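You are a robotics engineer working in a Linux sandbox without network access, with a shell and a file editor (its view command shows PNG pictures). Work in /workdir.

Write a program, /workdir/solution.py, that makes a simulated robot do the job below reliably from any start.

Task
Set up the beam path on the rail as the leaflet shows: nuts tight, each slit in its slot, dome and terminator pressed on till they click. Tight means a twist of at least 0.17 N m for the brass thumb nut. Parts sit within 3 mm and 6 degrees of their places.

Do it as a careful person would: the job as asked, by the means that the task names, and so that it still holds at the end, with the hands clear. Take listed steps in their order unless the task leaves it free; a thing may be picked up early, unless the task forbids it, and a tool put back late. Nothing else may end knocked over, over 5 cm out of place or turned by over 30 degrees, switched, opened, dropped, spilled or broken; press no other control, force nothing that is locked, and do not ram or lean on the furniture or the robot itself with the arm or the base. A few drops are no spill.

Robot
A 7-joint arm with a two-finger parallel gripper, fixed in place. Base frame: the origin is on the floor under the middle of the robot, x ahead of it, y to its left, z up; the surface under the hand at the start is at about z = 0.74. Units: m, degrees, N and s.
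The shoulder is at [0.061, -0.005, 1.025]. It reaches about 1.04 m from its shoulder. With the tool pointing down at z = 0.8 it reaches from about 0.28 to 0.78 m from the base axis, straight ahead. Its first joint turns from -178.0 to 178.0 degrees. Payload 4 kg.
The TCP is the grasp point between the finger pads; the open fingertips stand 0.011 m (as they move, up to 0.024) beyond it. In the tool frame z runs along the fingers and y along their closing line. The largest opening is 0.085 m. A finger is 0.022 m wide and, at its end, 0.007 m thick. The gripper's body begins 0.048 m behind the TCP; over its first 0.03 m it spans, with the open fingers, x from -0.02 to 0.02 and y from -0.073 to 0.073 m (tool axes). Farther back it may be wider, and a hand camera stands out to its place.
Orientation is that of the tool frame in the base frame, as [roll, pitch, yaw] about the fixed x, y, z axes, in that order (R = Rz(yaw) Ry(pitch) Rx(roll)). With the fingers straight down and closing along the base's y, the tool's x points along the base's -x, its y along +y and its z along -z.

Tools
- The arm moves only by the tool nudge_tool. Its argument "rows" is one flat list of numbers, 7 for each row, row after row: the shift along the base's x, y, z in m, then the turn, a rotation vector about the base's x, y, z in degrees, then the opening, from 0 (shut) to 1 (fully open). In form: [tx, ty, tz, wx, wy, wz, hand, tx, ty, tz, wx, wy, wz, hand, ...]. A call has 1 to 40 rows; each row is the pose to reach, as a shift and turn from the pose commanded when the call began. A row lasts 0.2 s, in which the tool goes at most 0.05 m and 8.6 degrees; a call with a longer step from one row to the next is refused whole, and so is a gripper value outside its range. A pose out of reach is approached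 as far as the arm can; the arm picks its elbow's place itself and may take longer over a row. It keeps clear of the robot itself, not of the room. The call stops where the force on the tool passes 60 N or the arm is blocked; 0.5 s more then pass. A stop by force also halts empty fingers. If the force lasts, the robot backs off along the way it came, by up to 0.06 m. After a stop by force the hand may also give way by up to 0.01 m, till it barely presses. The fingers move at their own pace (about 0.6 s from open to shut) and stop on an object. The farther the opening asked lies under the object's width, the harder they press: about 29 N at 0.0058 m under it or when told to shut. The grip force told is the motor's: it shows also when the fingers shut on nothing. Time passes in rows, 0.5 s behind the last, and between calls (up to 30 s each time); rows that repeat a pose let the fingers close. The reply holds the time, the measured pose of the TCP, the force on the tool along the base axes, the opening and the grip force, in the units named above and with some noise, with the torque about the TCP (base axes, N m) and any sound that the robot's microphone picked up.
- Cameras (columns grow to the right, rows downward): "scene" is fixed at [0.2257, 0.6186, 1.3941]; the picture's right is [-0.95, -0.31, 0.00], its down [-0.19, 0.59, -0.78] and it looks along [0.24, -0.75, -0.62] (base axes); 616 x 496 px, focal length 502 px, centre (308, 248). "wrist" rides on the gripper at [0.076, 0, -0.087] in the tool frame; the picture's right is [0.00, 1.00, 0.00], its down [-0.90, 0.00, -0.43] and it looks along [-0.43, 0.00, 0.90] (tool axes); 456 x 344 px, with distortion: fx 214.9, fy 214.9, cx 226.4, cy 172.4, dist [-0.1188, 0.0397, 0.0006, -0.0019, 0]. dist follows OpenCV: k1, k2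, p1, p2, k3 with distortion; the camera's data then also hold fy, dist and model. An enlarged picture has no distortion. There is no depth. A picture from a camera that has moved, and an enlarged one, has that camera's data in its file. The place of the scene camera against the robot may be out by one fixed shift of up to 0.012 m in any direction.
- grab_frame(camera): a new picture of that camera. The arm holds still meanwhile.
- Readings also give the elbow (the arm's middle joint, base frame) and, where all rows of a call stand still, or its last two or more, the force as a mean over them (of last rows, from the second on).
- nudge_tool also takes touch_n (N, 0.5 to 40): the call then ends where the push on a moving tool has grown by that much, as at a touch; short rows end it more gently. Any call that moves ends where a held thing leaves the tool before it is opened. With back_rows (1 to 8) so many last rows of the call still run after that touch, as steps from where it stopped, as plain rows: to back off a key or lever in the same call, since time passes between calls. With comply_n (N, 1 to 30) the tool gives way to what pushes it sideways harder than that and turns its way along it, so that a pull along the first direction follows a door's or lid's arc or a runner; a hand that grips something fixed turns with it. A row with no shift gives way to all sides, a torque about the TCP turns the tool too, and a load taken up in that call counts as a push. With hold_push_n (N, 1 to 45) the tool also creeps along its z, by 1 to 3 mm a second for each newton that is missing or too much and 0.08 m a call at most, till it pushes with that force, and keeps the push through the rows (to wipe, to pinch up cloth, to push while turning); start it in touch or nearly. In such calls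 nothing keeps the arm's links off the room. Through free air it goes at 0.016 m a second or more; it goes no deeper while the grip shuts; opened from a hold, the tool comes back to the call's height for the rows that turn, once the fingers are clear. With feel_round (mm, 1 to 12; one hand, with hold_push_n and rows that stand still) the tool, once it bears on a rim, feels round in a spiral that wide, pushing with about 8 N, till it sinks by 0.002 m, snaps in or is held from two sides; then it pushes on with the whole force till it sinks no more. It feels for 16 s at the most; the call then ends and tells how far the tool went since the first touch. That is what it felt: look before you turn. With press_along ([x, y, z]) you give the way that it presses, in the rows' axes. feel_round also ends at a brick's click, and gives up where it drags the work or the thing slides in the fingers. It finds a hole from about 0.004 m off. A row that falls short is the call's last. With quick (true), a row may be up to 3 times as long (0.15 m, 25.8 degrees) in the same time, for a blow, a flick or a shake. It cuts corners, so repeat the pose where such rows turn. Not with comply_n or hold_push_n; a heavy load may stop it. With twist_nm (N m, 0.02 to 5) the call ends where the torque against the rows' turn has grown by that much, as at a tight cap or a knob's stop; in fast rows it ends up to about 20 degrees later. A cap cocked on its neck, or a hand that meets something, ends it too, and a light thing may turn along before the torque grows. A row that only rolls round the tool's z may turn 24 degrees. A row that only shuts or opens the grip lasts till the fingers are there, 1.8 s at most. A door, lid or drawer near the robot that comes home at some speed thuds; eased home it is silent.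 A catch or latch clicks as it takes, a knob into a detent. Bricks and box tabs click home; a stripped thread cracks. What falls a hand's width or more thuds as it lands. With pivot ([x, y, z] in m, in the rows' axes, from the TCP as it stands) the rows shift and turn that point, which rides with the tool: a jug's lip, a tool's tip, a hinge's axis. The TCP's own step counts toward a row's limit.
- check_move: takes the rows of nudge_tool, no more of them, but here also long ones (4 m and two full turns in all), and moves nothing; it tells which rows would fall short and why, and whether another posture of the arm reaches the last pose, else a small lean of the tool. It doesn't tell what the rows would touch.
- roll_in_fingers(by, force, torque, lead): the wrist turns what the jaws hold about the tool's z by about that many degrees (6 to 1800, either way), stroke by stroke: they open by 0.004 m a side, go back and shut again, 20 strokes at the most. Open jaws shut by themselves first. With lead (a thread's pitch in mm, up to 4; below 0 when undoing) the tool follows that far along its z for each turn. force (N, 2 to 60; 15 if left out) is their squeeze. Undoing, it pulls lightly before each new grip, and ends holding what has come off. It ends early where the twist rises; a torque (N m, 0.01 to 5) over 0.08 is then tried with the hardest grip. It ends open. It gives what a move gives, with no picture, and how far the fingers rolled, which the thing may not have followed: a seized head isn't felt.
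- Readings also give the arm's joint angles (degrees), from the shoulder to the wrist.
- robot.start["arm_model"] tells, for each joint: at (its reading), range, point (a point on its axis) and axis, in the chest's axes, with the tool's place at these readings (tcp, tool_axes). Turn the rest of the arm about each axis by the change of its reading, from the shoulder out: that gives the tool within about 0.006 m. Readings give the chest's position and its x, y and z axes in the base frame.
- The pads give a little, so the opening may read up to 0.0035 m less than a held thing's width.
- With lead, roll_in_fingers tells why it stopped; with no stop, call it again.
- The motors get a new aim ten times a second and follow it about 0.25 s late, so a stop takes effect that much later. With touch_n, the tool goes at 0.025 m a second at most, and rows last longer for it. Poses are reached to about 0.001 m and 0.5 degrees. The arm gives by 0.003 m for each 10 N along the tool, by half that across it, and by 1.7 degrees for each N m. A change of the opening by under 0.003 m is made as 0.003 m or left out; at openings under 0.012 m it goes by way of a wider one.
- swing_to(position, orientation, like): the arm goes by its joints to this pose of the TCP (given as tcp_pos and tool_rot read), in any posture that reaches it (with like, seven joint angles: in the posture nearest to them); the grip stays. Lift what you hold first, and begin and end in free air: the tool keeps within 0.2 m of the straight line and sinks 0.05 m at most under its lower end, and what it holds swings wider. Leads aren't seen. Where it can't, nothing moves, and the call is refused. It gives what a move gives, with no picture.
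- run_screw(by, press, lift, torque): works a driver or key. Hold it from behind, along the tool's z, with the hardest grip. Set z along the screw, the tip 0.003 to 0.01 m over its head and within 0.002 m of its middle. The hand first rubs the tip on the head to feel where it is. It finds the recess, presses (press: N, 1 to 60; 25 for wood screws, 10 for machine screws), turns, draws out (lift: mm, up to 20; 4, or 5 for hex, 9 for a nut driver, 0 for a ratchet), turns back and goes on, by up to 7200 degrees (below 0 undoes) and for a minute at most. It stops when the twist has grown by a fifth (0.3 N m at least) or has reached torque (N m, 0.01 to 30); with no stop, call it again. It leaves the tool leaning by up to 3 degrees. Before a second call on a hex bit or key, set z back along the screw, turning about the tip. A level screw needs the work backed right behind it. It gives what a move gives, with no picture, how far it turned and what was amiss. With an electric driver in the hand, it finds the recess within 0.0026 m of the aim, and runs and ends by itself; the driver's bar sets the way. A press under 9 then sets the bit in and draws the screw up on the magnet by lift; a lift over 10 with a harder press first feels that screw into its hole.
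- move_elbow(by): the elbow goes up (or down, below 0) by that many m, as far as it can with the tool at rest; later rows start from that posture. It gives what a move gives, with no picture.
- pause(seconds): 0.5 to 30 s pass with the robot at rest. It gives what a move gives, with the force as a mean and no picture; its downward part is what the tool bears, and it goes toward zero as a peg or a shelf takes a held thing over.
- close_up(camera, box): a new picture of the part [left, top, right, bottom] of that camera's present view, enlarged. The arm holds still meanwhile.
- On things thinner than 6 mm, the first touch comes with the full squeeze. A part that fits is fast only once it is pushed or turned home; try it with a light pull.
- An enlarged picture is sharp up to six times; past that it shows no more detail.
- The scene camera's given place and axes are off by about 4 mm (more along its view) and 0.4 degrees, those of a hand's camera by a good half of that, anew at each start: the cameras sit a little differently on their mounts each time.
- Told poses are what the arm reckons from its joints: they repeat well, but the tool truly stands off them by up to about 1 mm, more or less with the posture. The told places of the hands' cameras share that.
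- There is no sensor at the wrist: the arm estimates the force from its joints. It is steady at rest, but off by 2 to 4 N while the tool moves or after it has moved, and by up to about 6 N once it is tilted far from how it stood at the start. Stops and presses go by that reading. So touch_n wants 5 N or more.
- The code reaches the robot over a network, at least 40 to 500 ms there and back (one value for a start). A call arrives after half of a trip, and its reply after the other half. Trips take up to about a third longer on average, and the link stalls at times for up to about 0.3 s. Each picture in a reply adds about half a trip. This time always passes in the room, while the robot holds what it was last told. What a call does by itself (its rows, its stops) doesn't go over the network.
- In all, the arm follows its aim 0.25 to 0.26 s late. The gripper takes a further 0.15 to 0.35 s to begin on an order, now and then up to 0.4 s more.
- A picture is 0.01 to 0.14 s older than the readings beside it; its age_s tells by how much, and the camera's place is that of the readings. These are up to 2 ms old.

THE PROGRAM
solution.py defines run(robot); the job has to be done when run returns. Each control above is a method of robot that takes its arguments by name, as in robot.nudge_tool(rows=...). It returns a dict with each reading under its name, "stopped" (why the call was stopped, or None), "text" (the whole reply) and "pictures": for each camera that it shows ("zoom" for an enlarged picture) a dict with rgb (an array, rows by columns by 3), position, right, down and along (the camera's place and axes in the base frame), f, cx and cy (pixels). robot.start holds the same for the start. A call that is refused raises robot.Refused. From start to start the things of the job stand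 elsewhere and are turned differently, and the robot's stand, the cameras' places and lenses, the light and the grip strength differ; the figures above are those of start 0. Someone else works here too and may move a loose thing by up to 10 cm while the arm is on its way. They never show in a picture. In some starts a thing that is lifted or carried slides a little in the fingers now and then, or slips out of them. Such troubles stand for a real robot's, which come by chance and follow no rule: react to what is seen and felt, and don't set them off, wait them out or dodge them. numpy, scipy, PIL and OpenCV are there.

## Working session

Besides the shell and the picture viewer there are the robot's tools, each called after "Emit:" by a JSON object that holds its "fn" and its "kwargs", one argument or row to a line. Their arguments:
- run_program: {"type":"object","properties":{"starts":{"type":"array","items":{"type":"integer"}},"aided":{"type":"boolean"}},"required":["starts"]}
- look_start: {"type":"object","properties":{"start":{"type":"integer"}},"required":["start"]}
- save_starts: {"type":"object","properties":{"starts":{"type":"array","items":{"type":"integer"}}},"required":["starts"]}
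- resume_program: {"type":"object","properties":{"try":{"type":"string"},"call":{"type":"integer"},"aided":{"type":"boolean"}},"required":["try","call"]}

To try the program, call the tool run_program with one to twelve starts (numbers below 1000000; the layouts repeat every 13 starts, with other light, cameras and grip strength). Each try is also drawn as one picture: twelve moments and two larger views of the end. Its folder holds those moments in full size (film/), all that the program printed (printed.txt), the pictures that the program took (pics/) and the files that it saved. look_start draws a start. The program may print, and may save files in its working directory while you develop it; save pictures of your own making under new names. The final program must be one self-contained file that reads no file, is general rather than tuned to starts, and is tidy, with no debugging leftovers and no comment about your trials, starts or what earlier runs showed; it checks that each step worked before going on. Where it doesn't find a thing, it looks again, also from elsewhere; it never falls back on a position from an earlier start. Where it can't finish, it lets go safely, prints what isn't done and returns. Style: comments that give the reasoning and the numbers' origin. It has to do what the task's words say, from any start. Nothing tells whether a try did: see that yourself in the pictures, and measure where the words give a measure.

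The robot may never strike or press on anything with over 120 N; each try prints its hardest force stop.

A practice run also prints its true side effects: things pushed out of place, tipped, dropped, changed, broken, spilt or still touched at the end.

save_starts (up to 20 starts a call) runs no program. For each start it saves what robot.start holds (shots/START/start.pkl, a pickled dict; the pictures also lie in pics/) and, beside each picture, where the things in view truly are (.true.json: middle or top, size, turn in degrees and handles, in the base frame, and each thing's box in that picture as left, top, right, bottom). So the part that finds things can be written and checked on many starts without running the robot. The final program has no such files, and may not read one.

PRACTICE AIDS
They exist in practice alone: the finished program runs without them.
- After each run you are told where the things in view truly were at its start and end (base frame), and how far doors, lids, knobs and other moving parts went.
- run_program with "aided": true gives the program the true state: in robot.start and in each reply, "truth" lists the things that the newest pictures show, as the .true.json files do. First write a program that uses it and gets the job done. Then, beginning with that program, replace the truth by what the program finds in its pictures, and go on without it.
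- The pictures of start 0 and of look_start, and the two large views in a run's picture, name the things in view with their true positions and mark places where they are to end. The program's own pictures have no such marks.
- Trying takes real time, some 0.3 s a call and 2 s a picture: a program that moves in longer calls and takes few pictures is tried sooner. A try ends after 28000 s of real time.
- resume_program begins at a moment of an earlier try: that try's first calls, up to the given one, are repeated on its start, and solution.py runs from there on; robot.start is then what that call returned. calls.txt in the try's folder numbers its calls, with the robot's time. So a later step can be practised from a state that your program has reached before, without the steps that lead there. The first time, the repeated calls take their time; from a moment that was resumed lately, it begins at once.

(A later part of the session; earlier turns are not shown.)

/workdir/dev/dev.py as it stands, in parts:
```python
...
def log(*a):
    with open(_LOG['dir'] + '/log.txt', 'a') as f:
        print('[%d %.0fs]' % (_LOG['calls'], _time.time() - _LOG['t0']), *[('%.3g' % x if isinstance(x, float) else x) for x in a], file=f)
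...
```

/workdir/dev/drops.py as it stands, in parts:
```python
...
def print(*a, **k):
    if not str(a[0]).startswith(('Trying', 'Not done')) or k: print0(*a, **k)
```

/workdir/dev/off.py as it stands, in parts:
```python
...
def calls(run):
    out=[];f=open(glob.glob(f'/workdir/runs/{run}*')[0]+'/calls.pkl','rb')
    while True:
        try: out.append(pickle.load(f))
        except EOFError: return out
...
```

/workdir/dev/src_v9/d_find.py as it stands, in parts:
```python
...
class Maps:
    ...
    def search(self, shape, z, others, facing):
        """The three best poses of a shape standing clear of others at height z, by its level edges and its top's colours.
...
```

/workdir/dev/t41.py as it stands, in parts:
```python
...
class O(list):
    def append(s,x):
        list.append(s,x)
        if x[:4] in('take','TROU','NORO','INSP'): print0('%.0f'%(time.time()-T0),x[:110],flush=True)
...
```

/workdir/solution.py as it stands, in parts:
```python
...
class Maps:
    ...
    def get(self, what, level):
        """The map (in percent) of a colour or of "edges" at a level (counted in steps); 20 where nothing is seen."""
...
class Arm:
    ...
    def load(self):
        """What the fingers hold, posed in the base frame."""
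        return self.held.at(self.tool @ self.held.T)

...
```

View /workdir/runs/026_start32/film.png

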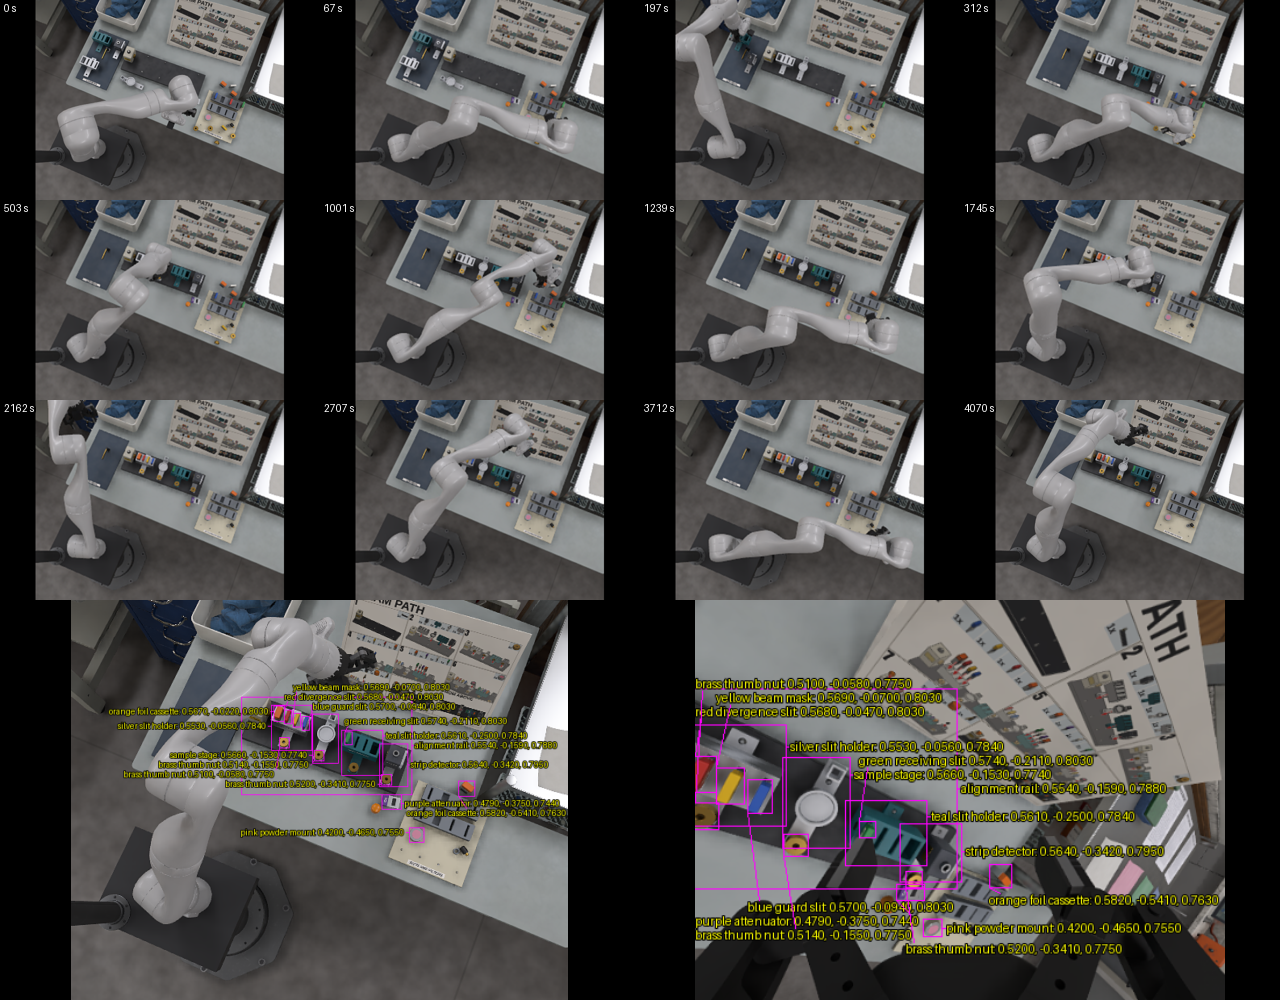

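```bash
cd /workdir && sed -n 436,470p runs/026_start32/log.txt | cut -c1-220; grep -n "^41[0-7]\|^ *41[0-7]" runs/026_start32/calls.log | cut -c1-600; sed -n 408,420p runs/026_start32/calls.txt | cut -c1-200; ls runs/026_start32 | grep "o4[01]"; ls runs/026_start32/pics | grep "^4[01].*png"
```

```text
[407 2665s]     sits? green [-0.1  0.2 -0.1] 0.324
[407 2665s]     sits? green [-0.1  0.2 -0.1] 0.324
[407 2665s] STATE white
[407 2667s] take white cost 2.98 lean in part 15 lean 15 tip [ 0.   3.4 40.1] 9 21
[410 2674s] confirm white was 0.608 now 0.722 moved [-0.3 -0.4  0. ] 0.3
[410 2674s]   edges 0.869 163
[412 2680s]   at grasp: touched False [-0.3  0.  -0.5] 0.348 joints [-33.9  66.2  21.9  42.9 -16.4  59.2 -16.8] force [ 0.7 -1.1 -0.3]
[413 2681s]   width 9.1 of 9 force [ 0.2 -1.1 -1. ]
[414 2682s]   held white support 0.77 0.80  change in tool [ 0.4  1.2 -0.4] [ 0.7 -0.5  1.1]
[416 2689s] TROUBLE the white part slipped out of the fingers
[416 2689s] STATE white
[416 2689s] hunt white [ 0.617 -0.525  0.867]
[431 2710s] confirm orange was 0.698 now 0.676 moved [-0.1 -0.1  0.5] 0.766
[431 2710s]   edges 0.728 986
[431 2710s] confirm terminator was 0.54 now 0.53 moved [-0.1  0.2  1. ] 0.648
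[431 2710s]   edges 0.741 238
[431 2715s]     outline white [-0.059 -0.008  0.998] 0.0861 0.0816 [ 0.689 -0.358  0.782]
[431 2716s]     outline white [1.    0.009 0.021] 0.208 0.208 [ 0.538 -0.444  0.743]
[431 2717s]     outline white [-0.111  0.994  0.012] 0.0713 0.0581 [ 0.71  -0.36   0.763]
[431 2718s]     outline white [-0.05  -0.006 -0.999] 0.137 0.108 [ 0.718 -0.348  0.782]
[431 2721s]     leaning white 0.102 0.102 [ 0.533 -0.462  0.762] [ 0.217  0.057 -0.975]
[431 2722s]     leaning white 0.253 0.197 [ 0.733 -0.343  0.788] [-0.727 -0.602 -0.33 ]
[431 2723s]     leaning white 0.237 0 [ 0.744 -0.337  0.773] [ 0.851  0.321 -0.415]
[431 2724s]     leaning white 0.224 0 [ 0.766 -0.423  0.746] [0.996 0.092 0.003]
[431 2724s]     outline white [-1.    -0.011  0.001] 0.431 0.431 [ 0.538 -0.444  0.743]
[431 2724s]     outline white [0.006 0.004 1.   ] 0.0207 0.0207 [ 0.618 -0.526  0.868]
[431 2724s]   candidates [('white', 0.43)]
[431 2728s] hunt white [ 0.45  -0.52   0.752]
[446 2764s] confirm purple was 0.613 now 0.603 moved [0.2 0.5 0.2] 0.56
[446 2764s]   edges 0.816 698
[446 2764s] confirm orange was 0.698 now 0.732 moved [ 0.3 -0.  -0.8] 0.471
[446 2764s]   edges 0.787 932
[446 2764s] confirm powder was 0.763 now 0.765 moved [-0.3  0.2  0.3] 0.246
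[446 2764s]   edges 0.829 651
[446 2764s] confirm dome was 0.704 now 0.706 moved [0.1 0.2 0.5] 0.363
410:410 close_up {'camera': 'wrist', 'box': [168.6, 121.6, 280.0, 205.6]} | 
411:411 nudge_tool {'rows': 1} | clock: 1182.4 ; tcp_pos: [0.6085, -0.5052, 0.8471] ; tool_rot: [-179.9, -15.0, -64.2] ; force: [-0.3, 0.0, -1.7] ; moment: [0.14, -0.12, -0.04] ; grip_width: 0.0221 ; grasp_force: 0.1 ; joint angles: [-33.0, 61.7, 22.5, 44.8, -15.9, 61.9, -16.7] ; elbow: [0.3681, -0.2069, 1.2218] ; joints allow a turn about the tool's z of: [170.0, -210.0] ; chest position: [0.0, 0.0001, 1.0247] ; chest axes: [[1.0, 0.0, 0.0], [0.0, 1.0, 0.0], [0.0, 0.0, 1.0]]
412:412 nudge_tool {'rows': 23, 'touch_n': 8} | clock: 1187.6 ; tcp_pos: [0.6134, -0.5157, 0.8028] ; tool_rot: [-180.0, -15.0, -64.2] ; force: [0.7, -1.1, -0.3] ; moment: [0.29, -0.08, -0.05] ; grip_width: 0.0221 ; grasp_force: 0.0 ; joint angles: [-33.9, 66.2, 21.9, 42.9, -16.4, 59.2, -16.8] ; elbow: [0.3771, -0.2199, 1.192] ; joints allow a turn about the tool's z of: [170.0, -210.0] ; chest position: [0.0, 0.0001, 1.0247] ; chest axes: [[1.0, 0.0, 0.0], [0.0, 1.0, 0.0], [0.0, 0.0, 1.0]]
413:413 nudge_tool {'rows': 1} | clock: 1188.7 ; tcp_pos: [0.6138, -0.5154, 0.8033] ; tool_rot: [-179.9, -14.7, -63.8] ; force: [0.2, -1.1, -1.0] ; mean force: [0.46, -1.19, -0.61] ; moment: [0.21, -0.11, -0.05] ; grip_width: 0.0091 ; grasp_force: 36.0 ; joint angles: [-34.1, 66.3, 21.7, 42.3, -16.5, 59.8, -16.4] ; elbow: [0.377, -0.2211, 1.1911] ; joints allow a turn about the tool's z of: [170.0, -210.0] ; chest position: [0.0, 0.0001, 1.0247] ; chest axes: [[1.0, 0.0, 0.0], [0.0, 1.0, 0.0], [0.0, 0.0, 1.0]]
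414:414 close_up {'camera': 'wrist', 'box': [168.5, 152.2, 277.6, 234.5]} | 
415:415 nudge_tool {'rows': 8, 'touch_n': 15} | clock: 1191.2 ; tcp_pos: [0.613, -0.5154, 0.825] ; tool_rot: [-179.9, -14.7, -63.8] ; force: [-0.1, -1.4, -2.1] ; moment: [0.25, -0.14, -0.03] ; grip_width: 0.0091 ; grasp_force: 35.6 ; joint angles: [-34.2, 65.0, 21.9, 41.2, -16.1, 62.2, -16.5] ; elbow: [0.373, -0.2201, 1.2011] ; joints allow a turn about the tool's z of: [170.0, -210.0] ; chest position: [0.0, 0.0001, 1.0247] ; chest axes: [[1.0, 0.0, 0.0], [0.0, 1.0, 0.0], [0.0, 0.0, 1.0]]
416:416 nudge_tool {'rows': 23} | clock: 1192.7 ; tcp_pos: [0.6134, -0.5162, 0.907] ; tool_rot: [-179.9, -14.7, -63.8] ; force: [0.7, -1.2, -1.2] ; moment: [0.3, -0.06, -0.12] ; grip_width: 0.0 ; grasp_force: 28.8 ; joint angles: [-35.4, 61.8, 22.2, 32.5, -15.2, 73.6, -17.4] ; elbow: [0.36, -0.22, 1.2209] ; joints allow a turn about the tool's z of: [160.0, -200.0] ; chest position: [0.0, 0.0001, 1.0247] ; chest axes: [[1.0, 0.0, 0.0], [0.0, 1.0, 0.0], [0.0, 0.0, 1.0]] ; stopped in row 5: the held thing left the tool; the commanded pose is now the measured one
417:417 nudge_tool {'rows': 9} | clock: 1195.2 ; tcp_pos: [0.495, -0.5368, 1.0028] ; tool_rot: [-152.3, -4.5, -81.2] ; force: [0.5, -1.6, -1.4] ; moment: [0.35, -0.01, 0.01] ; grip_width: 0.0851 ; grasp_force: 0.0 ; joint angles: [-57.7, 45.3, 10.0, 53.1, -34.1, 71.9, -8.2] ; elbow: [0.2159, -0.256, 1.3201] ; joints allow a turn about the tool's z of: [170.0, -220.0] ; chest position: [0.0, 0.0001, 1.0247] ; chest axes: [[1.0, 0.0, 0.0], [0.0, 1.0, 0.0], [0.0, 0.0, 1.0]] ; heard: thud, thud, thud, thud
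408 1176.9 s nudge_tool
409 1181.2 s nudge_tool
410 1181.3 s close_up
411 1182.4 s nudge_tool
412 1187.6 s nudge_tool
413 1188.7 s nudge_tool
414 1188.8 s close_up
415 1191.2 s nudge_tool
416 1192.7 s nudge_tool
417 1195.2 s nudge_tool
418 1195.3 s close_up
419 1195.4 s close_up
420 1195.6 s close_up
o401_30_held.jpg
o402_31_over.jpg
o407_32_confirm.jpg
o410_33_confirm.jpg
o414_34_held.jpg
401_zoom.png
403_zoom.png
407_zoom.png
410_zoom.png
411_zoom.png
413_zoom.png
414_zoom.png
419_zoom.png
```

```bash
cd /workdir && cat dev/src/e_arm.py; cat dev/dev.py
```

```text
# ------------------------------------------------------------------ the arm

# Lengths from robot.start["arm_model"]; the joints' ranges are j4 <= 145, |j6| <= 117, |j7| <= 175.
SHOULDER, UPPER_ARM, FOREARM, WRIST_TO_TCP = np.array([0.06, 0.0, 1.025]), 0.4208, 0.3143, 0.3095
DOWN = np.diag([-1.0, 1.0, -1.0])
WIDE_OPEN = 85.0


class Trouble(Exception):
    """A step went wrong in a way that a fresh look and another try may mend."""


class Stuck(Exception):
    """The job can't be carried on."""


class Refusal(Trouble):
    """The robot turned a call down, and nothing moved."""


class Slipped(Trouble):
    def __init__(self, load):
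        super().__init__(f"the {load.name} part slipped out of the fingers")
        self.load = load


def posture(tool):
    """Joint angles for tool poses with the elbow straight over the line from shoulder to wrist, and that line."""
    x, z = tool[..., :3, 0], tool[..., :3, 2]
    wrist = tool[..., :3, 3] - WRIST_TO_TCP * z - SHOULDER
    span = np.linalg.norm(wrist, axis=-1)

    def corner(a, b, opposite):
        return np.arccos(np.clip((a * a + b * b - opposite * opposite) / (2 * a * b), -1, 1))

    def dot(a, b):
        return np.sum(a * b, -1)

    j2 = np.arccos(wrist[..., 2] / span) - corner(UPPER_ARM, span, FOREARM)
    j4 = np.pi - corner(UPPER_ARM, FOREARM, span)
    out = unit(wrist * [1, 1, 0])
    side = np.cross(UP, out)
    forearm = out * np.sin(j2 + j4)[..., None] + UP * np.cos(j2 + j4)[..., None]
    under = dot(z, np.cross(side, forearm))
    bend = np.where(1.2 * under < -np.abs(dot(z, side)), -1.0, 1.0)         # bent backwards only within 50 degrees of straight up
    x_at_zero = np.cross(z, unit(np.cross(forearm, z))) * bend[..., None]
    joints = [np.arctan2(out[..., 1], out[..., 0]), j2, 0 * j2, j4, np.arctan2(-bend * dot(z, side), bend * under),
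              bend * np.arccos(np.clip(dot(forearm, z), -1, 1)), np.arctan2(dot(np.cross(x, x_at_zero), z), dot(x, x_at_zero))]
    return np.degrees(np.stack(joints, -1)), wrist


def wrist_roll(joints):
    """The last joint's angle; where the wrist is nearly straight, joint 5 turns about the same axis."""
    return wrapped(joints[..., 6] + joints[..., 4] * np.clip((40 - np.abs(joints[..., 5])) / 20, 0, 1))


def strain(tool, most_roll=150):
    """A cost for tool poses: 0 where the arm is at ease, rising near its limits, infinite past them."""
    joints, wrist = posture(tool)
    span, out, bend = np.linalg.norm(wrist, axis=-1), np.hypot(wrist[..., 0], wrist[..., 1]), joints[..., 5]
    cost = np.clip((28 - bend) / 20, 0, 1.25) ** 2         # with the wrist straight, small moves swing the whole arm
    for value, easy, limit in ((span, 0.69, 0.727), (span, 0.31, 0.262), (out, 0.23, 0.16), (np.abs(bend), 100, 114),
                               (np.abs(wrist_roll(joints)), 90, most_roll)):
        excess = np.maximum((value - easy) / (limit - easy), 0)
        cost = cost + np.where(excess > 1, np.inf, 2 * excess ** 2)
    return cost


def keeps_posture(poses):
    """Whether the arm can pass through some poses as posture() reckons. The last joint must not wrap round, and a wrist
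    that gets nearly straight has to bend again in about the same plane, or the arm flips it over."""
    joints = posture(poses)[0]
    bend = np.minimum(np.abs(joints[:, 5]) / 20, 1)
    swivel = (joints[:, 4] * bend)[np.r_[True, bend[1:-1] == 1, True]]
    return np.abs(np.diff(swivel)).max() < 55 and np.abs(np.diff(wrist_roll(joints))).max() < 150


def leaning(lean, yaw):
    """The tool's axes: pointing down, turned by yaw (degrees), then leaned by a rotation vector (radians)."""
    return Rotation.from_rotvec(lean).as_matrix() @ turn(UP, yaw) @ DOWN


def lookout(azimuth):
    """A tool pose high over the bench. Leaning out by 36 degrees, the picture runs from the robot's foot to the leaflet's top."""
    place = apply(flat_pose(*SHOULDER[:2], 0, np.clip(azimuth, -60, 60)), (0.44, 0, 1.22))
    return pose(place, turn(UP, azimuth) @ leaning((0, -np.radians(36), 0), 180))


def leg(start, goal, step, degrees, long_way=False, eased=True):
    """Tool poses along a straight line, at most a step (m) and some degrees apart. Lean and yaw change
    evenly, so that the hand never tips farther than at the ends; long_way takes the yaw the other way round."""
    leans = [rotation_between(-UP, T[:3, 2]) for T in (start, goal)]
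    yaws = [heading((lean.T @ T[:3, :3] @ DOWN)[:, 0]) for lean, T in zip(leans, (start, goal))]
    leans = Rotation.from_matrix(leans).as_rotvec()
    spin = wrapped(yaws[1] - yaws[0])
    spin -= math.copysign(360, spin) * long_way
    way, tip = goal[:3, 3] - start[:3, 3], leans[1] - leans[0]
    count = max(np.linalg.norm(way) / step, (abs(spin) + np.degrees(np.linalg.norm(tip))) / degrees)
    s = np.linspace(0, 1, math.ceil(count * (1.5 if eased else 1) + 1e-6) + 1)[1:]
    return [pose(start[:3, 3] + k * way, leaning(leans[0] + k * tip, yaws[0] + k * spin))
            for k in (s * s * (3 - 2 * s) if eased else s)]


class Arm:
    """The robot's controls, in terms of tool poses and openings in mm."""

    def __init__(self, robot):
        self.robot, self.asked = robot, WIDE_OPEN
        self.held, self.grip = None, 0.0            # the thing in the fingers, posed in the tool frame, and its width
        self.heard = ""                             # the sounds since this was last cleared
        self.headroom = 0.085                       # things may have been moved unseen, and the tallest is 78 mm
        self._read(robot.start)
        self.aim = self.tool                        # the pose last asked for, from which rows count

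    def _read(self, reply):
        self.tool = pose(reply["tcp_pos"], Rotation.from_euler("xyz", reply["tool_rot"], degrees=True).as_matrix())
        self.opening, self.joints = reply["grip_width"] / MM, np.array(reply["joint angles"])
        self.elbow, self.force, self.stopped = np.array(reply["elbow"]), np.array(reply["force"]), reply.get("stopped")
        self.heard += str(reply.get("heard", ""))
        self.text = reply.get("text", "")  # dev

    def call(self, name, **arguments):
        try:
            reply = getattr(self.robot, name)(**arguments)
        except self.robot.Refused as refusal:
            raise Refusal(f"{name} was refused: {refusal}") from None
        if "tcp_pos" in reply:
            self._read(reply)
        if self.held and self.opening < self.grip - 4:
            load, self.held, self.aim = self.load, None, self.tool
            raise Slipped(load)
        return reply

    @property
    def hand(self):
        return hand_at(self.tool, self.opening)

    @property
    def load(self):
        """What the fingers hold, posed in the base frame."""
        return self.held.at(self.tool @ self.held.T)

    def follow(self, poses, openings=None, **options):
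        """A row for each pose. Tells whether a stop ended the move early."""
        steps = list(zip(poses, openings or itertools.repeat(self.asked)))
        while steps:
            rows, start = [], self.aim
            while steps and len(rows) < 40 and not (rows and np.linalg.norm(rows[-1][3:6]) > 155):
                end, self.asked = steps.pop(0)
                rows.append(np.r_[(end - start)[:3, 3], Rotation.from_matrix(end[:3, :3] @ start[:3, :3].T).as_rotvec(degrees=True),
                                  self.asked / WIDE_OPEN])
            self.call("nudge_tool", rows=np.round(rows, 5).ravel().tolist(), **options)
            if self.stopped or "hold_push_n" in options:
                self.aim = self.tool
                return bool(self.stopped)
            # Each move misses its aim anew by some 0.35 mm, so only a large or a lasting miss is worth heeding,
            # and only while no load bends the arm.
            share = 0 if np.abs(self.force).max() > 7 else 0.2 if apart(end, self.tool)[0] < 2 * MM else 1
            self.aim = end @ from_twist(share * to_twist(inverse(end) @ self.tool))
        return False

    def move(self, *legs):
        """Go through free air along lists of poses, with a halt at each corner that the lag would cut."""
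        poses = [T for poses in legs for T in poses + poses[-1:]]
        if self.follow(poses[:-1]):
            self.headroom = min(self.headroom + 0.04, 0.2)
            raise Trouble(f"the arm was stopped on its way: {self.stopped}")
        distance, degrees = apart(self.tool, poses[-1])
        if distance > 0.008 or degrees > 3:
            raise Trouble("the arm fell short of its aim")

    def line(self, goal, step=0.025):
        self.move(leg(self.aim, goal, step, 6))

    def withdraw(self, way):
        """Leave a contact. Under load the arm stands off its aim, so this move makes no claim to arrive."""
        self.follow(leg(self.aim, shifted(self.aim, way), 0.015, 6))

    def feel(self, goal, newtons=8, step=1.5 * MM):
        """Creep towards a pose; tells whether a touch came first. The stop acts 0.25 s late and the arm
        gives 0.3 to 0.6 mm a newton, so rows of 1.5 mm add up to 6 N to the touch."""
        return self.follow(leg(self.aim, goal, step, 2, eased=False), touch_n=newtons)

    def feel_round(self):
        """From a touch on a rim, spiral till the held part finds its hole."""
        self.follow([self.aim] * 3, hold_push_n=10, feel_round=4, press_along=[0, 0, -1])

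    def fingers(self, opening):
        self.asked = float(np.clip(opening, 0, WIDE_OPEN))
        self.follow([self.aim])

    def start_afresh(self):
        """Rise clear of everything, and swing into the posture that posture() reckons with, at any lookout that the arm finds a way to."""
        self.withdraw(0.1 * UP)
        self.withdraw(0.48 * unit(self.tool[:3, 3] * [1, 1, 0]) + 1.15 * UP - self.tool[:3, 3])
        for goal in sorted(map(lookout, range(-60, 61, 15)), key=lambda goal: apart(goal, self.tool)[0]):
            with contextlib.suppress(Refusal):
                self.call("swing_to", position=goal[:3, 3].tolist(), like=posture(goal)[0].tolist(),
                          orientation=Rotation.from_matrix(goal[:3, :3]).as_euler("xyz", degrees=True).tolist())
                self.aim = self.tool
                if not self.stopped:
                    return
        raise Trouble("the arm found no way to its working posture")

    @property
    def flipped(self):
        """Whether the wrist is bent the other way round than posture() reckons; its joints' limits then lie elsewhere."""
        return abs(self.joints[4]) > (65 if self.joints[5] < -15 else 135)

    def raise_elbow(self):
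        """Rows let the elbow wander aside, while strain() reckons with it on top."""
        sag = SHOULDER[2] + UPPER_ARM * math.cos(math.radians(posture(self.tool)[0][1])) - self.elbow[2]
        if sag > 0.015:
            self.call("move_elbow", by=sag + 0.02)
            log("  elbow", sag, self.joints)  # dev

    def travel(self, goal, room, opening=None):
        """Go up, across and down to a pose; by way of a fresh start if there is no other, or if the wrist flips over."""
        def go():
            routes = (route(self.aim, goal, max(self.opening, 0 if self.held else opening), self.held, room, self.headroom, margin)
                      for margin in (0.015, 0.007, 0.003))
            legs = [leg(start, end, 0.03 if self.held else 0.04, 7.5, long_way) for start, end, long_way in next(filter(None, routes), ())]
            if opening != self.asked and len(legs) > 1:     # the fingers change only once they are clear
                self.move(legs.pop(0))
            if legs:
                self.asked = opening
                self.move(*legs)
            return bool(legs)

        opening = self.asked if opening is None else opening
        if self.flipped or not go() or self.flipped:
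            log("AFRESH", self.joints)  # dev
            self.start_afresh()
            if not go():
                raise Trouble("no free way leads to the next pose")
        self.raise_elbow()


def route(start, goal, opening, held, room, headroom, margin):
    """Legs (start, end, long_way) of a short free way between two tool poses, or None.

    The way is sought over stops above both ends, and stops drawn in to where the arm is at ease. Legs count as
    free till the best way uses them, so that only a few have to be checked.
    """

    def bodies(tool):
        return [hand_at(tool, opening)] + ([held.at(tool @ held.T)] if held else [])

    def gap(tool):
        return min(room.gap(body, margin) for body in bodies(tool))

    def lowest(tool):
        return min(apply(body.T, body.shape.corners)[:, 2].min() for body in bodies(tool))

    @functools.cache
    def free(a, b):
        """Which way round the hand can turn on a leg, or None. Only straight up from an end may it pass closer than the margin."""
        least = min(gap(stops[a]), gap(stops[b]), margin + 1.5 * MM) - 1.5 * MM if across[a, b] < 0.004 and spin[a, b] < 2 else margin
        for long_way in (False, True):
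            poses = np.array([stops[a]] + leg(stops[a], stops[b], 0.02, 10, long_way, eased=False))
            reached = np.isfinite(strain(poses, 168))
            if reached[reached.argmax() * (a == 0):].all() and keeps_posture(poses) and all(gap(T) >= least for T in poses[1:]):
                return long_way
        return None

    stops, floor = [], TABLE + headroom * (np.linalg.norm((goal - start)[:2, 3]) > 0.06)
    for end in (start, goal):
        stops += [shifted(end, rise * UP) for rise in (0.02, 0.04, 0.06, 0.09, 0.12, 0.16, 0.21, 0.27, max(floor - lowest(end), 0.01))]
        stops += [shifted(end, rise * UP - inward * unit(end[:3, 3] * [1, 1, 0])) for rise in (0.07, 0.13) for inward in (0.05, -0.05)]
    for place in (start[:3, 3], goal[:3, 3], (start + goal)[:3, 3] / 2):
        out = unit(place * [1, 1, 0])
        stops += [pose(out * radius + (floor + rise) * UP, leaning((0, 0, 0), heading(out) + 180 + yaw))
                  for radius in (0.42, 0.6) for rise in (0.07, 0.15, 0.25) for yaw in (-60, 60)]
    stops = np.array([start, goal] + [T for T in stops if np.isfinite(strain(T, 168)) and gap(T) >= margin])
    way = stops[:, None, :3, 3] - stops[:, :3, 3]
    across, low = np.hypot(way[..., 0], way[..., 1]), np.maximum(floor - np.array([lowest(T) for T in stops]), 0)
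    spin = np.degrees(np.arccos(np.clip((np.einsum("aij,bij->ab", stops[:, :3, :3], stops[:, :3, :3]) - 1) / 2, -1, 1)))
    # In seconds; going across under the headroom costs far more than rising to it.
    cost = 0.8 + np.maximum(np.linalg.norm(way, axis=-1) / 0.13, spin / 25) + 3000 * across * np.maximum(low, low[:, None])
    for _ in range(150):
        total, before = dijkstra(cost, indices=0, return_predecessors=True)
        if np.isinf(total[1]):
            break
        path = [1]
        while path[0]:
            path.insert(0, before[path[0]])
        blocked = next((pair for pair in zip(path, path[1:]) if free(*pair) is None), None)
        if blocked is None:
            return [(stops[a], stops[b], free(a, b)) for a, b in zip(path, path[1:])]
        cost[blocked] = np.inf
    return None


class Room:
    """The table and the things on it, for clearance checks."""

    def __init__(self, things):
        self.things = list(things)
        self.points = [apply(thing.T, thing.shape.probes) for thing in self.things]
        self.centres = np.array([thing.centre for thing in self.things]).reshape(-1, 3)
        self.radii = np.array([thing.shape.radius for thing in self.things])

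    def gap(self, body, most):
        """The least distance (m) between a body and the room, if that is under most."""
        probes = apply(body.T, body.shape.probes)
        low, high = probes.min(0), probes.max(0)
        most = min(most, low[2] - TABLE)
        away = np.linalg.norm(self.centres - np.clip(self.centres, low, high), axis=1) - self.radii
        near = np.flatnonzero(away < max(most, 0))
        if len(near):
            most = body.shape.gap(body.local(np.vstack([self.points[k] for k in near])), most)
        for k in near[self.radii[near] > 0.04]:     # a corner can get between the samples of a wide face
            most = self.things[k].shape.gap(self.things[k].local(probes), most)
        return most
# development hooks: logging, overlays, snapshots (never part of the final program)
import pickle as _pickle, time as _time, os as _os
np.set_printoptions(precision=3, suppress=True, linewidth=200)
_LOG = dict(calls=0, t0=_time.time(), clock=0.0, n=0, dir='.')
def log(*a):
    with open(_LOG['dir'] + '/log.txt', 'a') as f:
        print('[%d %.0fs]' % (_LOG['calls'], _time.time() - _LOG['t0']), *[('%.3g' % x if isinstance(x, float) else x) for x in a], file=f)
def mm(x): return np.round(np.asarray(x) / MM, 1)
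def overlay(v, things, others=(), sc=1, label=''):
    im = cv2.resize(v.rgb[..., ::-1], None, fx=sc, fy=sc, interpolation=cv2.INTER_CUBIC)
    for t in things:
        for tr in traces_of(t, [v], list(others) + list(things), 1500):
            tr.measure(max(0.35 * MM, 0.7 * v.pixel_size(t.centre)))
            for q, f in zip(tr.pixels, tr.found): cv2.circle(im, tuple(np.round(((q + 0.5) * sc - 0.5) * 16).astype(int)), 12, (0, 255, 0) if f > 0.4 else (0, 0, 255), -1, cv2.LINE_AA, 4)
    cv2.putText(im, label, (3, 12), 0, 0.45, (0, 255, 255), 1); return im
def snap(label, v, things, others=()):
    _LOG['n'] += 1
    cv2.imwrite(_LOG['dir'] + '/o%03d_%02d_%s.jpg' % (_LOG['calls'], _LOG['n'] % 100, label.split()[0]), overlay(v, things, others, label='%d %s' % (_LOG['calls'], label)), [1, 88])
def sheet(ims, cols, out='/workdir/pics/m.png'):
    h = max(i.shape[0] for i in ims); w = max(i.shape[1] for i in ims); M = np.zeros((-(-len(ims) // cols) * h, cols * w, 3), np.uint8)
    for k, i in enumerate(ims): M[k // cols * h:k // cols * h + i.shape[0], k % cols * w:k % cols * w + i.shape[1]] = i
    cv2.imwrite(out, M)
class Recorder:
    def __init__(s, robot):
        s.robot, s.start, s.Refused = robot, robot.start, robot.Refused
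        s.f = open('calls.pkl', 'ab'); _pickle.dump(('start', {}, robot.start), s.f); s.f.flush()
    def __getattr__(s, name):
        def call(**a):
            try: r = getattr(s.robot, name)(**a)
            except s.Refused as e:
                log('REFUSED', name, e); _pickle.dump((name, a, str(e)), s.f); s.f.flush(); raise
            _LOG['calls'] += 1; _pickle.dump((name, a, r), s.f); s.f.flush()
            with open('calls.log', 'a') as f:
                print(_LOG['calls'], name, {k: (len(v) // 7 if k == 'rows' else np.round(v, 3).tolist() if not isinstance(v, str) else v) for k, v in a.items()}, '|', r.get('text', '').replace('\n', ' ; ') if name not in ('close_up', 'grab_frame') else '', file=f)
            return r
        return call
def save_state(job, tag):
    b = job.bench; ts = lambda L: [(t.name, t.T, t.likeness) for t in L]
    _pickle.dump(dict(fixed=ts([b.rail, b.tray, b.mat]), furniture=ts(b.furniture), loose=ts(b.loose), mounted=ts(b.mounted), last=ts(b.last_seen.values()), bare=b.bare_table,
                      fast=[s.fast for s in job.seats], seats=[b.mounted.index(s.part) if s.part in b.mounted else None for s in job.seats], mount=(job.eyes.mount.error, job.eyes.mount.table_colour), lens=job.eyes.lens, in_tool=job.eyes.in_tool, asked=job.arm.asked, calls=_LOG['calls']),
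                 open(_LOG['dir'] + '/state%03d.pkl' % _LOG['calls'], 'wb'))
    log('STATE', tag)
def load_state(robot, path):
    d = _pickle.load(open(path, 'rb'))
    def ts(L):
        out = [Thing(n, SHAPES[n], T) for n, T, _ in L]
        for t, x in zip(out, L): t.likeness = x[2]
        return out
    start = robot.start
    if 'tcp_pos' not in start:
        f = open(_os.path.dirname(path) + '/calls.pkl', 'rb'); R = []
        try:
            while True: R.append(_pickle.load(f)[2])
        except EOFError: pass
        R = [r for r in R if not isinstance(r, str)]; first = int(open(_os.path.dirname(path) + '/first.txt').read()) if _os.path.exists(_os.path.dirname(path) + '/first.txt') else 0
        start = [r for r in R[:d['calls'] - first + 1] if 'tcp_pos' in r][-1]
    open(_LOG['dir'] + '/first.txt', 'w').write(str(d['calls']))
    robot.start = {**start, 'pictures': {'wrist': d['lens']}}
    job = Job(robot); b = job.bench
    b.rail, b.tray, b.mat = ts(d['fixed']); b.furniture, b.loose, b.mounted, b.last_seen, b.bare_table = ts(d['furniture']), ts(d['loose']), ts(d['mounted']), {t.name: t for t in ts(d['last'])} if isinstance(d['last'], list) else {}, d['bare']
    for s, k in zip(job.seats, d['seats']): s.part = None if k is None else b.mounted[k]
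    for s, k in zip(job.seats, d.get('fast', [])): s.fast = k
    job.eyes.mount.error, job.eyes.mount.table_colour = d['mount']; job.eyes.in_tool = d['in_tool']; job.arm.asked = d['asked']; _LOG['calls'] = d['calls']
    return job
def keep(tag, view, tool, held, load, others, opening):
    with open(_LOG['dir'] + '/keep.pkl', 'ab') as f:
        _pickle.dump(dict(tag=tag, call=_LOG['calls'], name=held.name, tool=tool, start=held.T, fitted=inverse(tool) @ load.T, base=held.likeness, opening=opening, others=[(o.name, o.T) for o in others],
                          picture=dict(rgb=view.rgb, f=view.f, cx=view.c[0] + 0.5, cy=view.c[1] + 0.5, position=view.told[:3, 3], right=view.told[:3, 0], down=view.told[:3, 1], along=view.told[:3, 2]),
                          mount=(view.mount.error, view.mount.table_colour)), f)
```

```bash
cd /workdir && python3 - <<'E'
import cv2,numpy as np,glob
r='runs/026_start32/'
fs=[r+'o410_33_confirm.jpg',r+'o414_34_held.jpg',r+'pics/414_zoom.png']+sorted(glob.glob(r+'pics/00[0-9]_wrist.png'))[:3]
print(fs)
ims=[cv2.resize(cv2.imread(f),(456,344)) for f in fs]
while len(ims)<6: ims.append(ims[0]*0)
cv2.imwrite('pics/m.png',np.vstack([np.hstack(ims[:3]),np.hstack(ims[3:6])]))
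E
ls runs/026_start32/film; ls runs/026_start32/pics | head -20
```

```text
['runs/026_start32/o410_33_confirm.jpg', 'runs/026_start32/o414_34_held.jpg', 'runs/026_start32/pics/414_zoom.png', 'runs/026_start32/pics/000_wrist.png', 'runs/026_start32/pics/006_wrist.png', 'runs/026_start32/pics/009_wrist.png']
00_0s.png
01_67s.png
02_197s.png
03_312s.png
04_503s.png
05_1001s.png
06_1239s.png
07_1745s.png
08_2162s.png
09_2707s.png
10_3712s.png
11_4070s.png
000_scene.json
000_scene.png
000_wrist.json
000_wrist.png
006_wrist.json
006_wrist.png
009_wrist.json
009_wrist.png
011_wrist.json
011_wrist.png
014_wrist.json
014_wrist.png
016_wrist.json
016_wrist.png
019_wrist.json
019_wrist.png
021_wrist.json
021_wrist.png
024_zoom.json
024_zoom.png
```

View /workdir/pics/m.png

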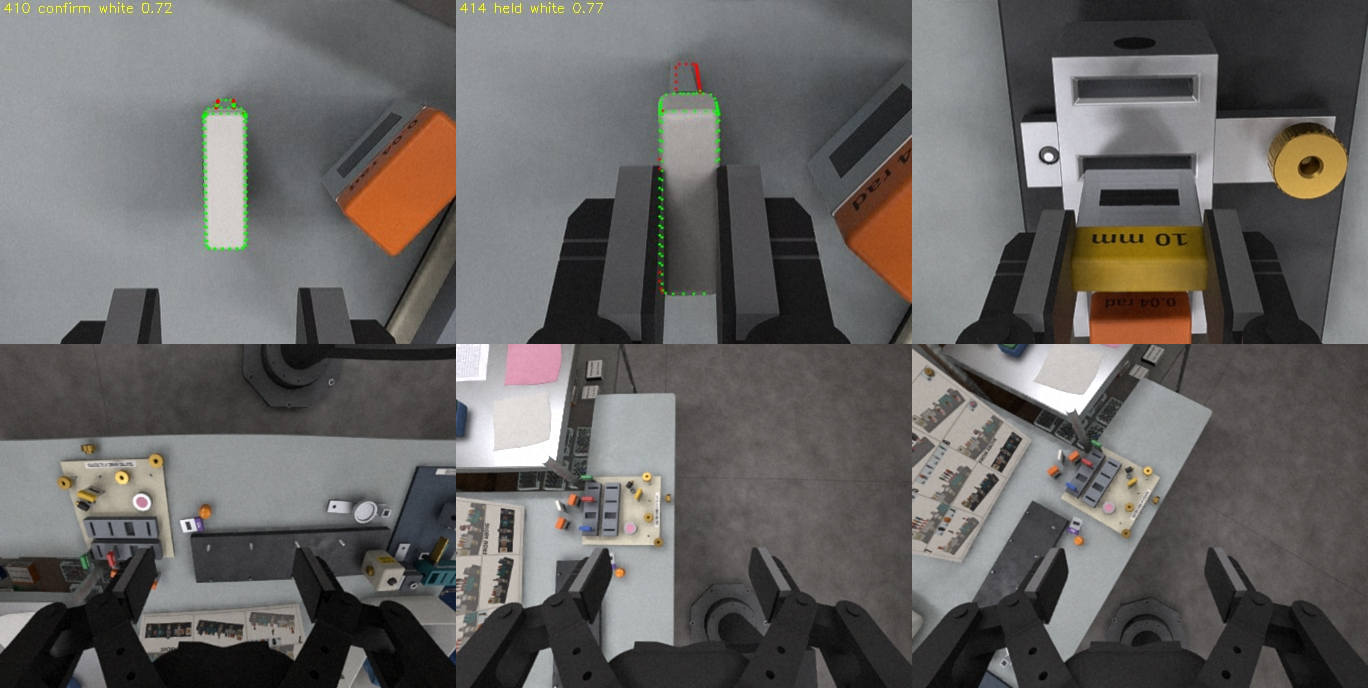

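View /workdir/runs/026_start32/film/06_1239s.png

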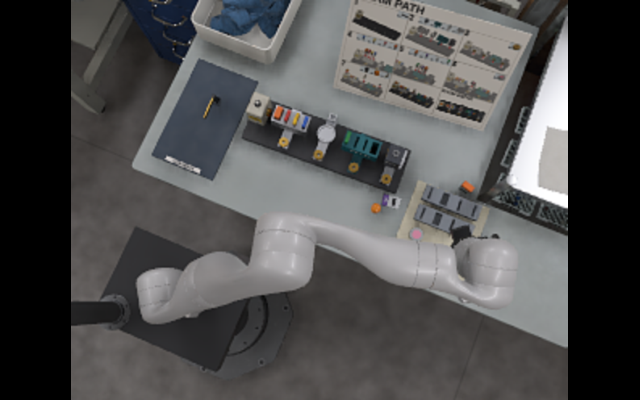

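```bash
cd /workdir && python3 - <<'E'
import glob,re,numpy as np
for d in sorted(glob.glob('runs/0*')):
    try: L=open(d+'/log.txt').read().splitlines()
    except: continue
    if d[5:8] in('021','022','023','024','025'): continue
    for i,l in enumerate(L):
        m=re.search(r'the (\w+) part slipped out',l)
        if not m: continue
        k=m.group(1);call=int(l[1:].split()[0])
        tk=[x for x in L[:i] if ' take '+k in x][-1:]
        h=[x for x in L[i:] if 'hunt '+k in x][:1]
        f=[x for x in L[i:] if 'found '+k in x][:1]
        g=lambda s:np.array([float(x) for x in re.search(r'\[([-\d. e]+)\]',s.split('s]',1)[1]).group(1).split()])
        try:
            a,b=g(h[0]),g(f[0]);print(d[5:],call,k,'z %.3f'%a[2],'dist %.0f'%(1000*np.linalg.norm((a-b)[:2])),re.sub(r'.*cost','',tk[0])[:80])
        except Exception as e: print(d[5:],call,k,'?')
E
```

```text
019_start54 71 silver z 0.814 dist 2  0.957 lean in part 0 lean 0 tip [ 0.  0. 30.] 44 56
019_start59 343 yellow z 0.856 dist 112  7.66 lean in part 45 lean 40 tip [ 5.3  0.  36.9] 30 42
019_start59 496 powder ?
020_start55 321 yellow z 0.871 dist 50  1.57 lean in part 0 lean 0 tip [ 0.  0. 31.] 30 42
020_start56 186 silver z 0.785 dist 8  5.52 lean in part 30 lean 30 tip [-30.6   0.   44.2] 44 56
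026_start32 165 nut z 0.777 dist 1  2.29 lean in part 0 lean 2 tip [0. 0. 4.] 24.8 36.8
026_start32 416 white z 0.867 dist 257  2.98 lean in part 15 lean 15 tip [ 0.   3.4 40.1] 9 21
026_start34 452 orange z 0.853 dist 5  1.26 lean in part 0 lean 1 tip [ 0.  0. 31.] 30 42
```

```bash
cd /workdir && cat > dev/replay.py <<'E'
# replays recorded calls of a run with another closing order
import pickle, numpy as np
RUN, FIRST, LAST, ASKED = '026_start32', 413, 416, @ASKED@
def run(robot):
    f = open(f'/workdir/runs/{RUN}/calls.pkl', 'rb'); R = []
    while len(R) <= LAST:
        r = pickle.load(f)
        if not isinstance(r[2], str): R.append(r[:2])
    for name, a in R[FIRST:LAST + 1]:
        if name == 'nudge_tool':
            rows = np.reshape(a['rows'], (-1, 7)); rows[:, 6] = ASKED / 85; a = {**a, 'rows': rows.ravel().tolist()}
        r = getattr(robot, name)(**a)
        if name == 'nudge_tool': print(r['clock'], r['tcp_pos'], r['grip_width'], r['grasp_force'], r['stopped'], r.get('heard'))
    r = robot.pause(seconds=2); print(r.get('heard'))
    robot.grab_frame(camera='wrist')
E
sed 's/@ASKED@/6.0/' dev/replay.py > solution.py
```

```text
(no output)
```

Emit:
{"fn": "resume_program", "kwargs": {
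  "try": "026_start32",
  "call": 412
}}

```text
start 32: the program ran to its end; ended at 1195 s after 6 calls; force stops 0; side effects: none; picture: runs/027_start32/film.png
truly, at the start (base frame, m): alignment rail middle [0.554, -0.159, 0.788], turned -88.0 degrees; silver slit holder middle [0.43, 0.21, 0.772], turned -90.0 degrees; sample stage middle [0.439, -0.03, 0.754], turned -3.0 degrees; teal slit holder middle [0.58, 0.21, 0.772], turned -90.0 degrees; strip detector middle [0.58, 0.106, 0.783], turned -90.0 degrees; brass scatter screen middle [0.523, 0.158, 0.774], turned -90.0 degrees; orange foil cassette middle [0.61, -0.475, 0.763], turned -19.0 degrees; red divergence slit middle [0.533, -0.54, 0.774], turned -90.0 degrees; yellow beam mask middle [0.396, -0.555, 0.771], turned 155.0 degrees; blue guard slit middle [0.533, -0.46, 0.774], turned -90.0 degrees; green receiving slit middle [0.543, -0.603, 0.771], turned 89.0 degrees; white beta filter middle [0.619, -0.524, 0.763], turned -154.0 degrees; purple attenuator middle [0.479, -0.375, 0.744], turned -79.0 degrees; orange foil cassette middle [0.582, -0.541, 0.763], turned -17.0 degrees; pink powder mount middle [0.42, -0.465, 0.755], turned -90.0 degrees; brass thumb nut middle [0.342, -0.427, 0.755], turned -76.0 degrees
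truly, at the end (base frame, m): alignment rail middle [0.554, -0.159, 0.788], turned -88.0 degrees; silver slit holder middle [0.553, -0.056, 0.784], turned -88.0 degrees; sample stage middle [0.566, -0.153, 0.774], turned -88.0 degrees; teal slit holder middle [0.561, -0.25, 0.784], turned -88.0 degrees; strip detector middle [0.564, -0.342, 0.795], turned -88.0 degrees; brass scatter screen middle [0.523, 0.158, 0.774], turned -90.0 degrees; orange foil cassette middle [0.567, -0.022, 0.803], turned 92.0 degrees; red divergence slit middle [0.568, -0.047, 0.803], turned -88.0 degrees; yellow beam mask middle [0.569, -0.07, 0.803], turned 92.0 degrees; blue guard slit middle [0.57, -0.094, 0.803], turned -88.0 degrees; white beta filter middle [0.592, -0.47, 0.763], turned -158.0 degrees; purple attenuator middle [0.479, -0.375, 0.744], turned -79.0 degrees; orange foil cassette middle [0.582, -0.541, 0.763], turned -17.0 degrees; pink powder mount middle [0.42, -0.465, 0.755], turned -90.0 degrees; brass thumb nut middle [0.51, -0.058, 0.775], turned -44.0 degrees; brass thumb nut middle [0.52, -0.341, 0.775], turned -35.0 degrees
1189.0 [0.6134, -0.5154, 0.8031] 0.0091 25.1 None None
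1191.3 [0.6131, -0.5158, 0.8255] 0.0091 24.7 None None
1192.7 [0.6137, -0.5161, 0.9085] 0.0056 0.2 stopped in row 5: the held thing left the tool; the commanded pose is now the measured one None
None
```

```bash
cd /workdir && sed 's/@ASKED@/1.0/' dev/replay.py > solution.py
```

```text
(no output)
```

Emit:
{"fn": "resume_program", "kwargs": {
  "try": "026_start32",
  "call": 412
}}

```text
start 32: the program ran to its end; ended at 1199 s after 6 calls; force stops 0; side effects: beam outlet1 is still touched; picture: runs/028_start32/film.png
truly, at the start (base frame, m): alignment rail middle [0.554, -0.159, 0.788], turned -88.0 degrees; silver slit holder middle [0.43, 0.21, 0.772], turned -90.0 degrees; sample stage middle [0.439, -0.03, 0.754], turned -3.0 degrees; teal slit holder middle [0.58, 0.21, 0.772], turned -90.0 degrees; strip detector middle [0.58, 0.106, 0.783], turned -90.0 degrees; brass scatter screen middle [0.523, 0.158, 0.774], turned -90.0 degrees; orange foil cassette middle [0.61, -0.475, 0.763], turned -19.0 degrees; red divergence slit middle [0.533, -0.54, 0.774], turned -90.0 degrees; yellow beam mask middle [0.396, -0.555, 0.771], turned 155.0 degrees; blue guard slit middle [0.533, -0.46, 0.774], turned -90.0 degrees; green receiving slit middle [0.543, -0.603, 0.771], turned 89.0 degrees; white beta filter middle [0.619, -0.524, 0.763], turned -154.0 degrees; purple attenuator middle [0.479, -0.375, 0.744], turned -79.0 degrees; orange foil cassette middle [0.582, -0.541, 0.763], turned -17.0 degrees; pink powder mount middle [0.42, -0.465, 0.755], turned -90.0 degrees; brass thumb nut middle [0.342, -0.427, 0.755], turned -76.0 degrees
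truly, at the end (base frame, m): alignment rail middle [0.554, -0.159, 0.788], turned -88.0 degrees; silver slit holder middle [0.553, -0.056, 0.784], turned -88.0 degrees; sample stage middle [0.566, -0.153, 0.774], turned -88.0 degrees; teal slit holder middle [0.561, -0.25, 0.784], turned -88.0 degrees; strip detector middle [0.564, -0.342, 0.795], turned -88.0 degrees; brass scatter screen middle [0.523, 0.158, 0.774], turned -90.0 degrees; orange foil cassette middle [0.567, -0.022, 0.803], turned 92.0 degrees; red divergence slit middle [0.568, -0.047, 0.803], turned -88.0 degrees; yellow beam mask middle [0.569, -0.07, 0.803], turned 92.0 degrees; blue guard slit middle [0.57, -0.094, 0.803], turned -88.0 degrees; green receiving slit middle [0.574, -0.211, 0.803], turned 92.0 degrees; white beta filter middle [0.575, -0.233, 0.883], turned -87.0 degrees; purple attenuator middle [0.479, -0.375, 0.744], turned -79.0 degrees; orange foil cassette middle [0.582, -0.541, 0.763], turned -17.0 degrees; pink powder mount middle [0.42, -0.465, 0.755], turned -90.0 degrees; brass thumb nut middle [0.514, -0.155, 0.775], turned 114.0 degrees
1188.8 [0.6138, -0.5156, 0.8033] 0.0091 35.0 None None
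1191.0 [0.613, -0.5158, 0.8256] 0.0091 35.4 None None
1196.2 [0.5641, -0.2332, 0.9216] 0.0091 35.4 None None
None
```

```bash
cd /workdir && sed 's/@ASKED@/7.0/' dev/replay.py > solution.py
```

```text
(no output)
```

Emit:
{"fn": "resume_program", "kwargs": {
  "try": "026_start32",
  "call": 412
}}

```text
start 32: the program ran to its end; ended at 1199 s after 6 calls; force stops 0; side effects: beam outlet1 is still touched; picture: runs/029_start32/film.png
truly, at the start (base frame, m): alignment rail middle [0.554, -0.159, 0.788], turned -88.0 degrees; silver slit holder middle [0.43, 0.21, 0.772], turned -90.0 degrees; sample stage middle [0.439, -0.03, 0.754], turned -3.0 degrees; teal slit holder middle [0.58, 0.21, 0.772], turned -90.0 degrees; strip detector middle [0.58, 0.106, 0.783], turned -90.0 degrees; brass scatter screen middle [0.523, 0.158, 0.774], turned -90.0 degrees; orange foil cassette middle [0.61, -0.475, 0.763], turned -19.0 degrees; red divergence slit middle [0.533, -0.54, 0.774], turned -90.0 degrees; yellow beam mask middle [0.396, -0.555, 0.771], turned 155.0 degrees; blue guard slit middle [0.533, -0.46, 0.774], turned -90.0 degrees; green receiving slit middle [0.543, -0.603, 0.771], turned 89.0 degrees; white beta filter middle [0.619, -0.524, 0.763], turned -154.0 degrees; purple attenuator middle [0.479, -0.375, 0.744], turned -79.0 degrees; orange foil cassette middle [0.582, -0.541, 0.763], turned -17.0 degrees; pink powder mount middle [0.42, -0.465, 0.755], turned -90.0 degrees; brass thumb nut middle [0.342, -0.427, 0.755], turned -76.0 degrees
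truly, at the end (base frame, m): alignment rail middle [0.554, -0.159, 0.788], turned -88.0 degrees; silver slit holder middle [0.553, -0.056, 0.784], turned -88.0 degrees; sample stage middle [0.566, -0.153, 0.774], turned -88.0 degrees; teal slit holder middle [0.561, -0.25, 0.784], turned -88.0 degrees; strip detector middle [0.564, -0.342, 0.795], turned -88.0 degrees; brass scatter screen middle [0.523, 0.158, 0.774], turned -90.0 degrees; orange foil cassette middle [0.567, -0.022, 0.803], turned 92.0 degrees; red divergence slit middle [0.568, -0.047, 0.803], turned -88.0 degrees; yellow beam mask middle [0.569, -0.07, 0.803], turned 92.0 degrees; blue guard slit middle [0.57, -0.094, 0.803], turned -88.0 degrees; green receiving slit middle [0.574, -0.211, 0.803], turned 92.0 degrees; white beta filter middle [0.575, -0.234, 0.883], turned -87.0 degrees; purple attenuator middle [0.479, -0.375, 0.744], turned -79.0 degrees; orange foil cassette middle [0.582, -0.541, 0.763], turned -17.0 degrees; pink powder mount middle [0.42, -0.465, 0.755], turned -90.0 degrees; brass thumb nut middle [0.514, -0.155, 0.775], turned 114.0 degrees
1189.0 [0.6134, -0.5154, 0.8031] 0.0091 23.6 None None
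1191.2 [0.6134, -0.5159, 0.8256] 0.0091 23.2 None None
1196.4 [0.5643, -0.2343, 0.9222] 0.0091 22.6 None None
None
```

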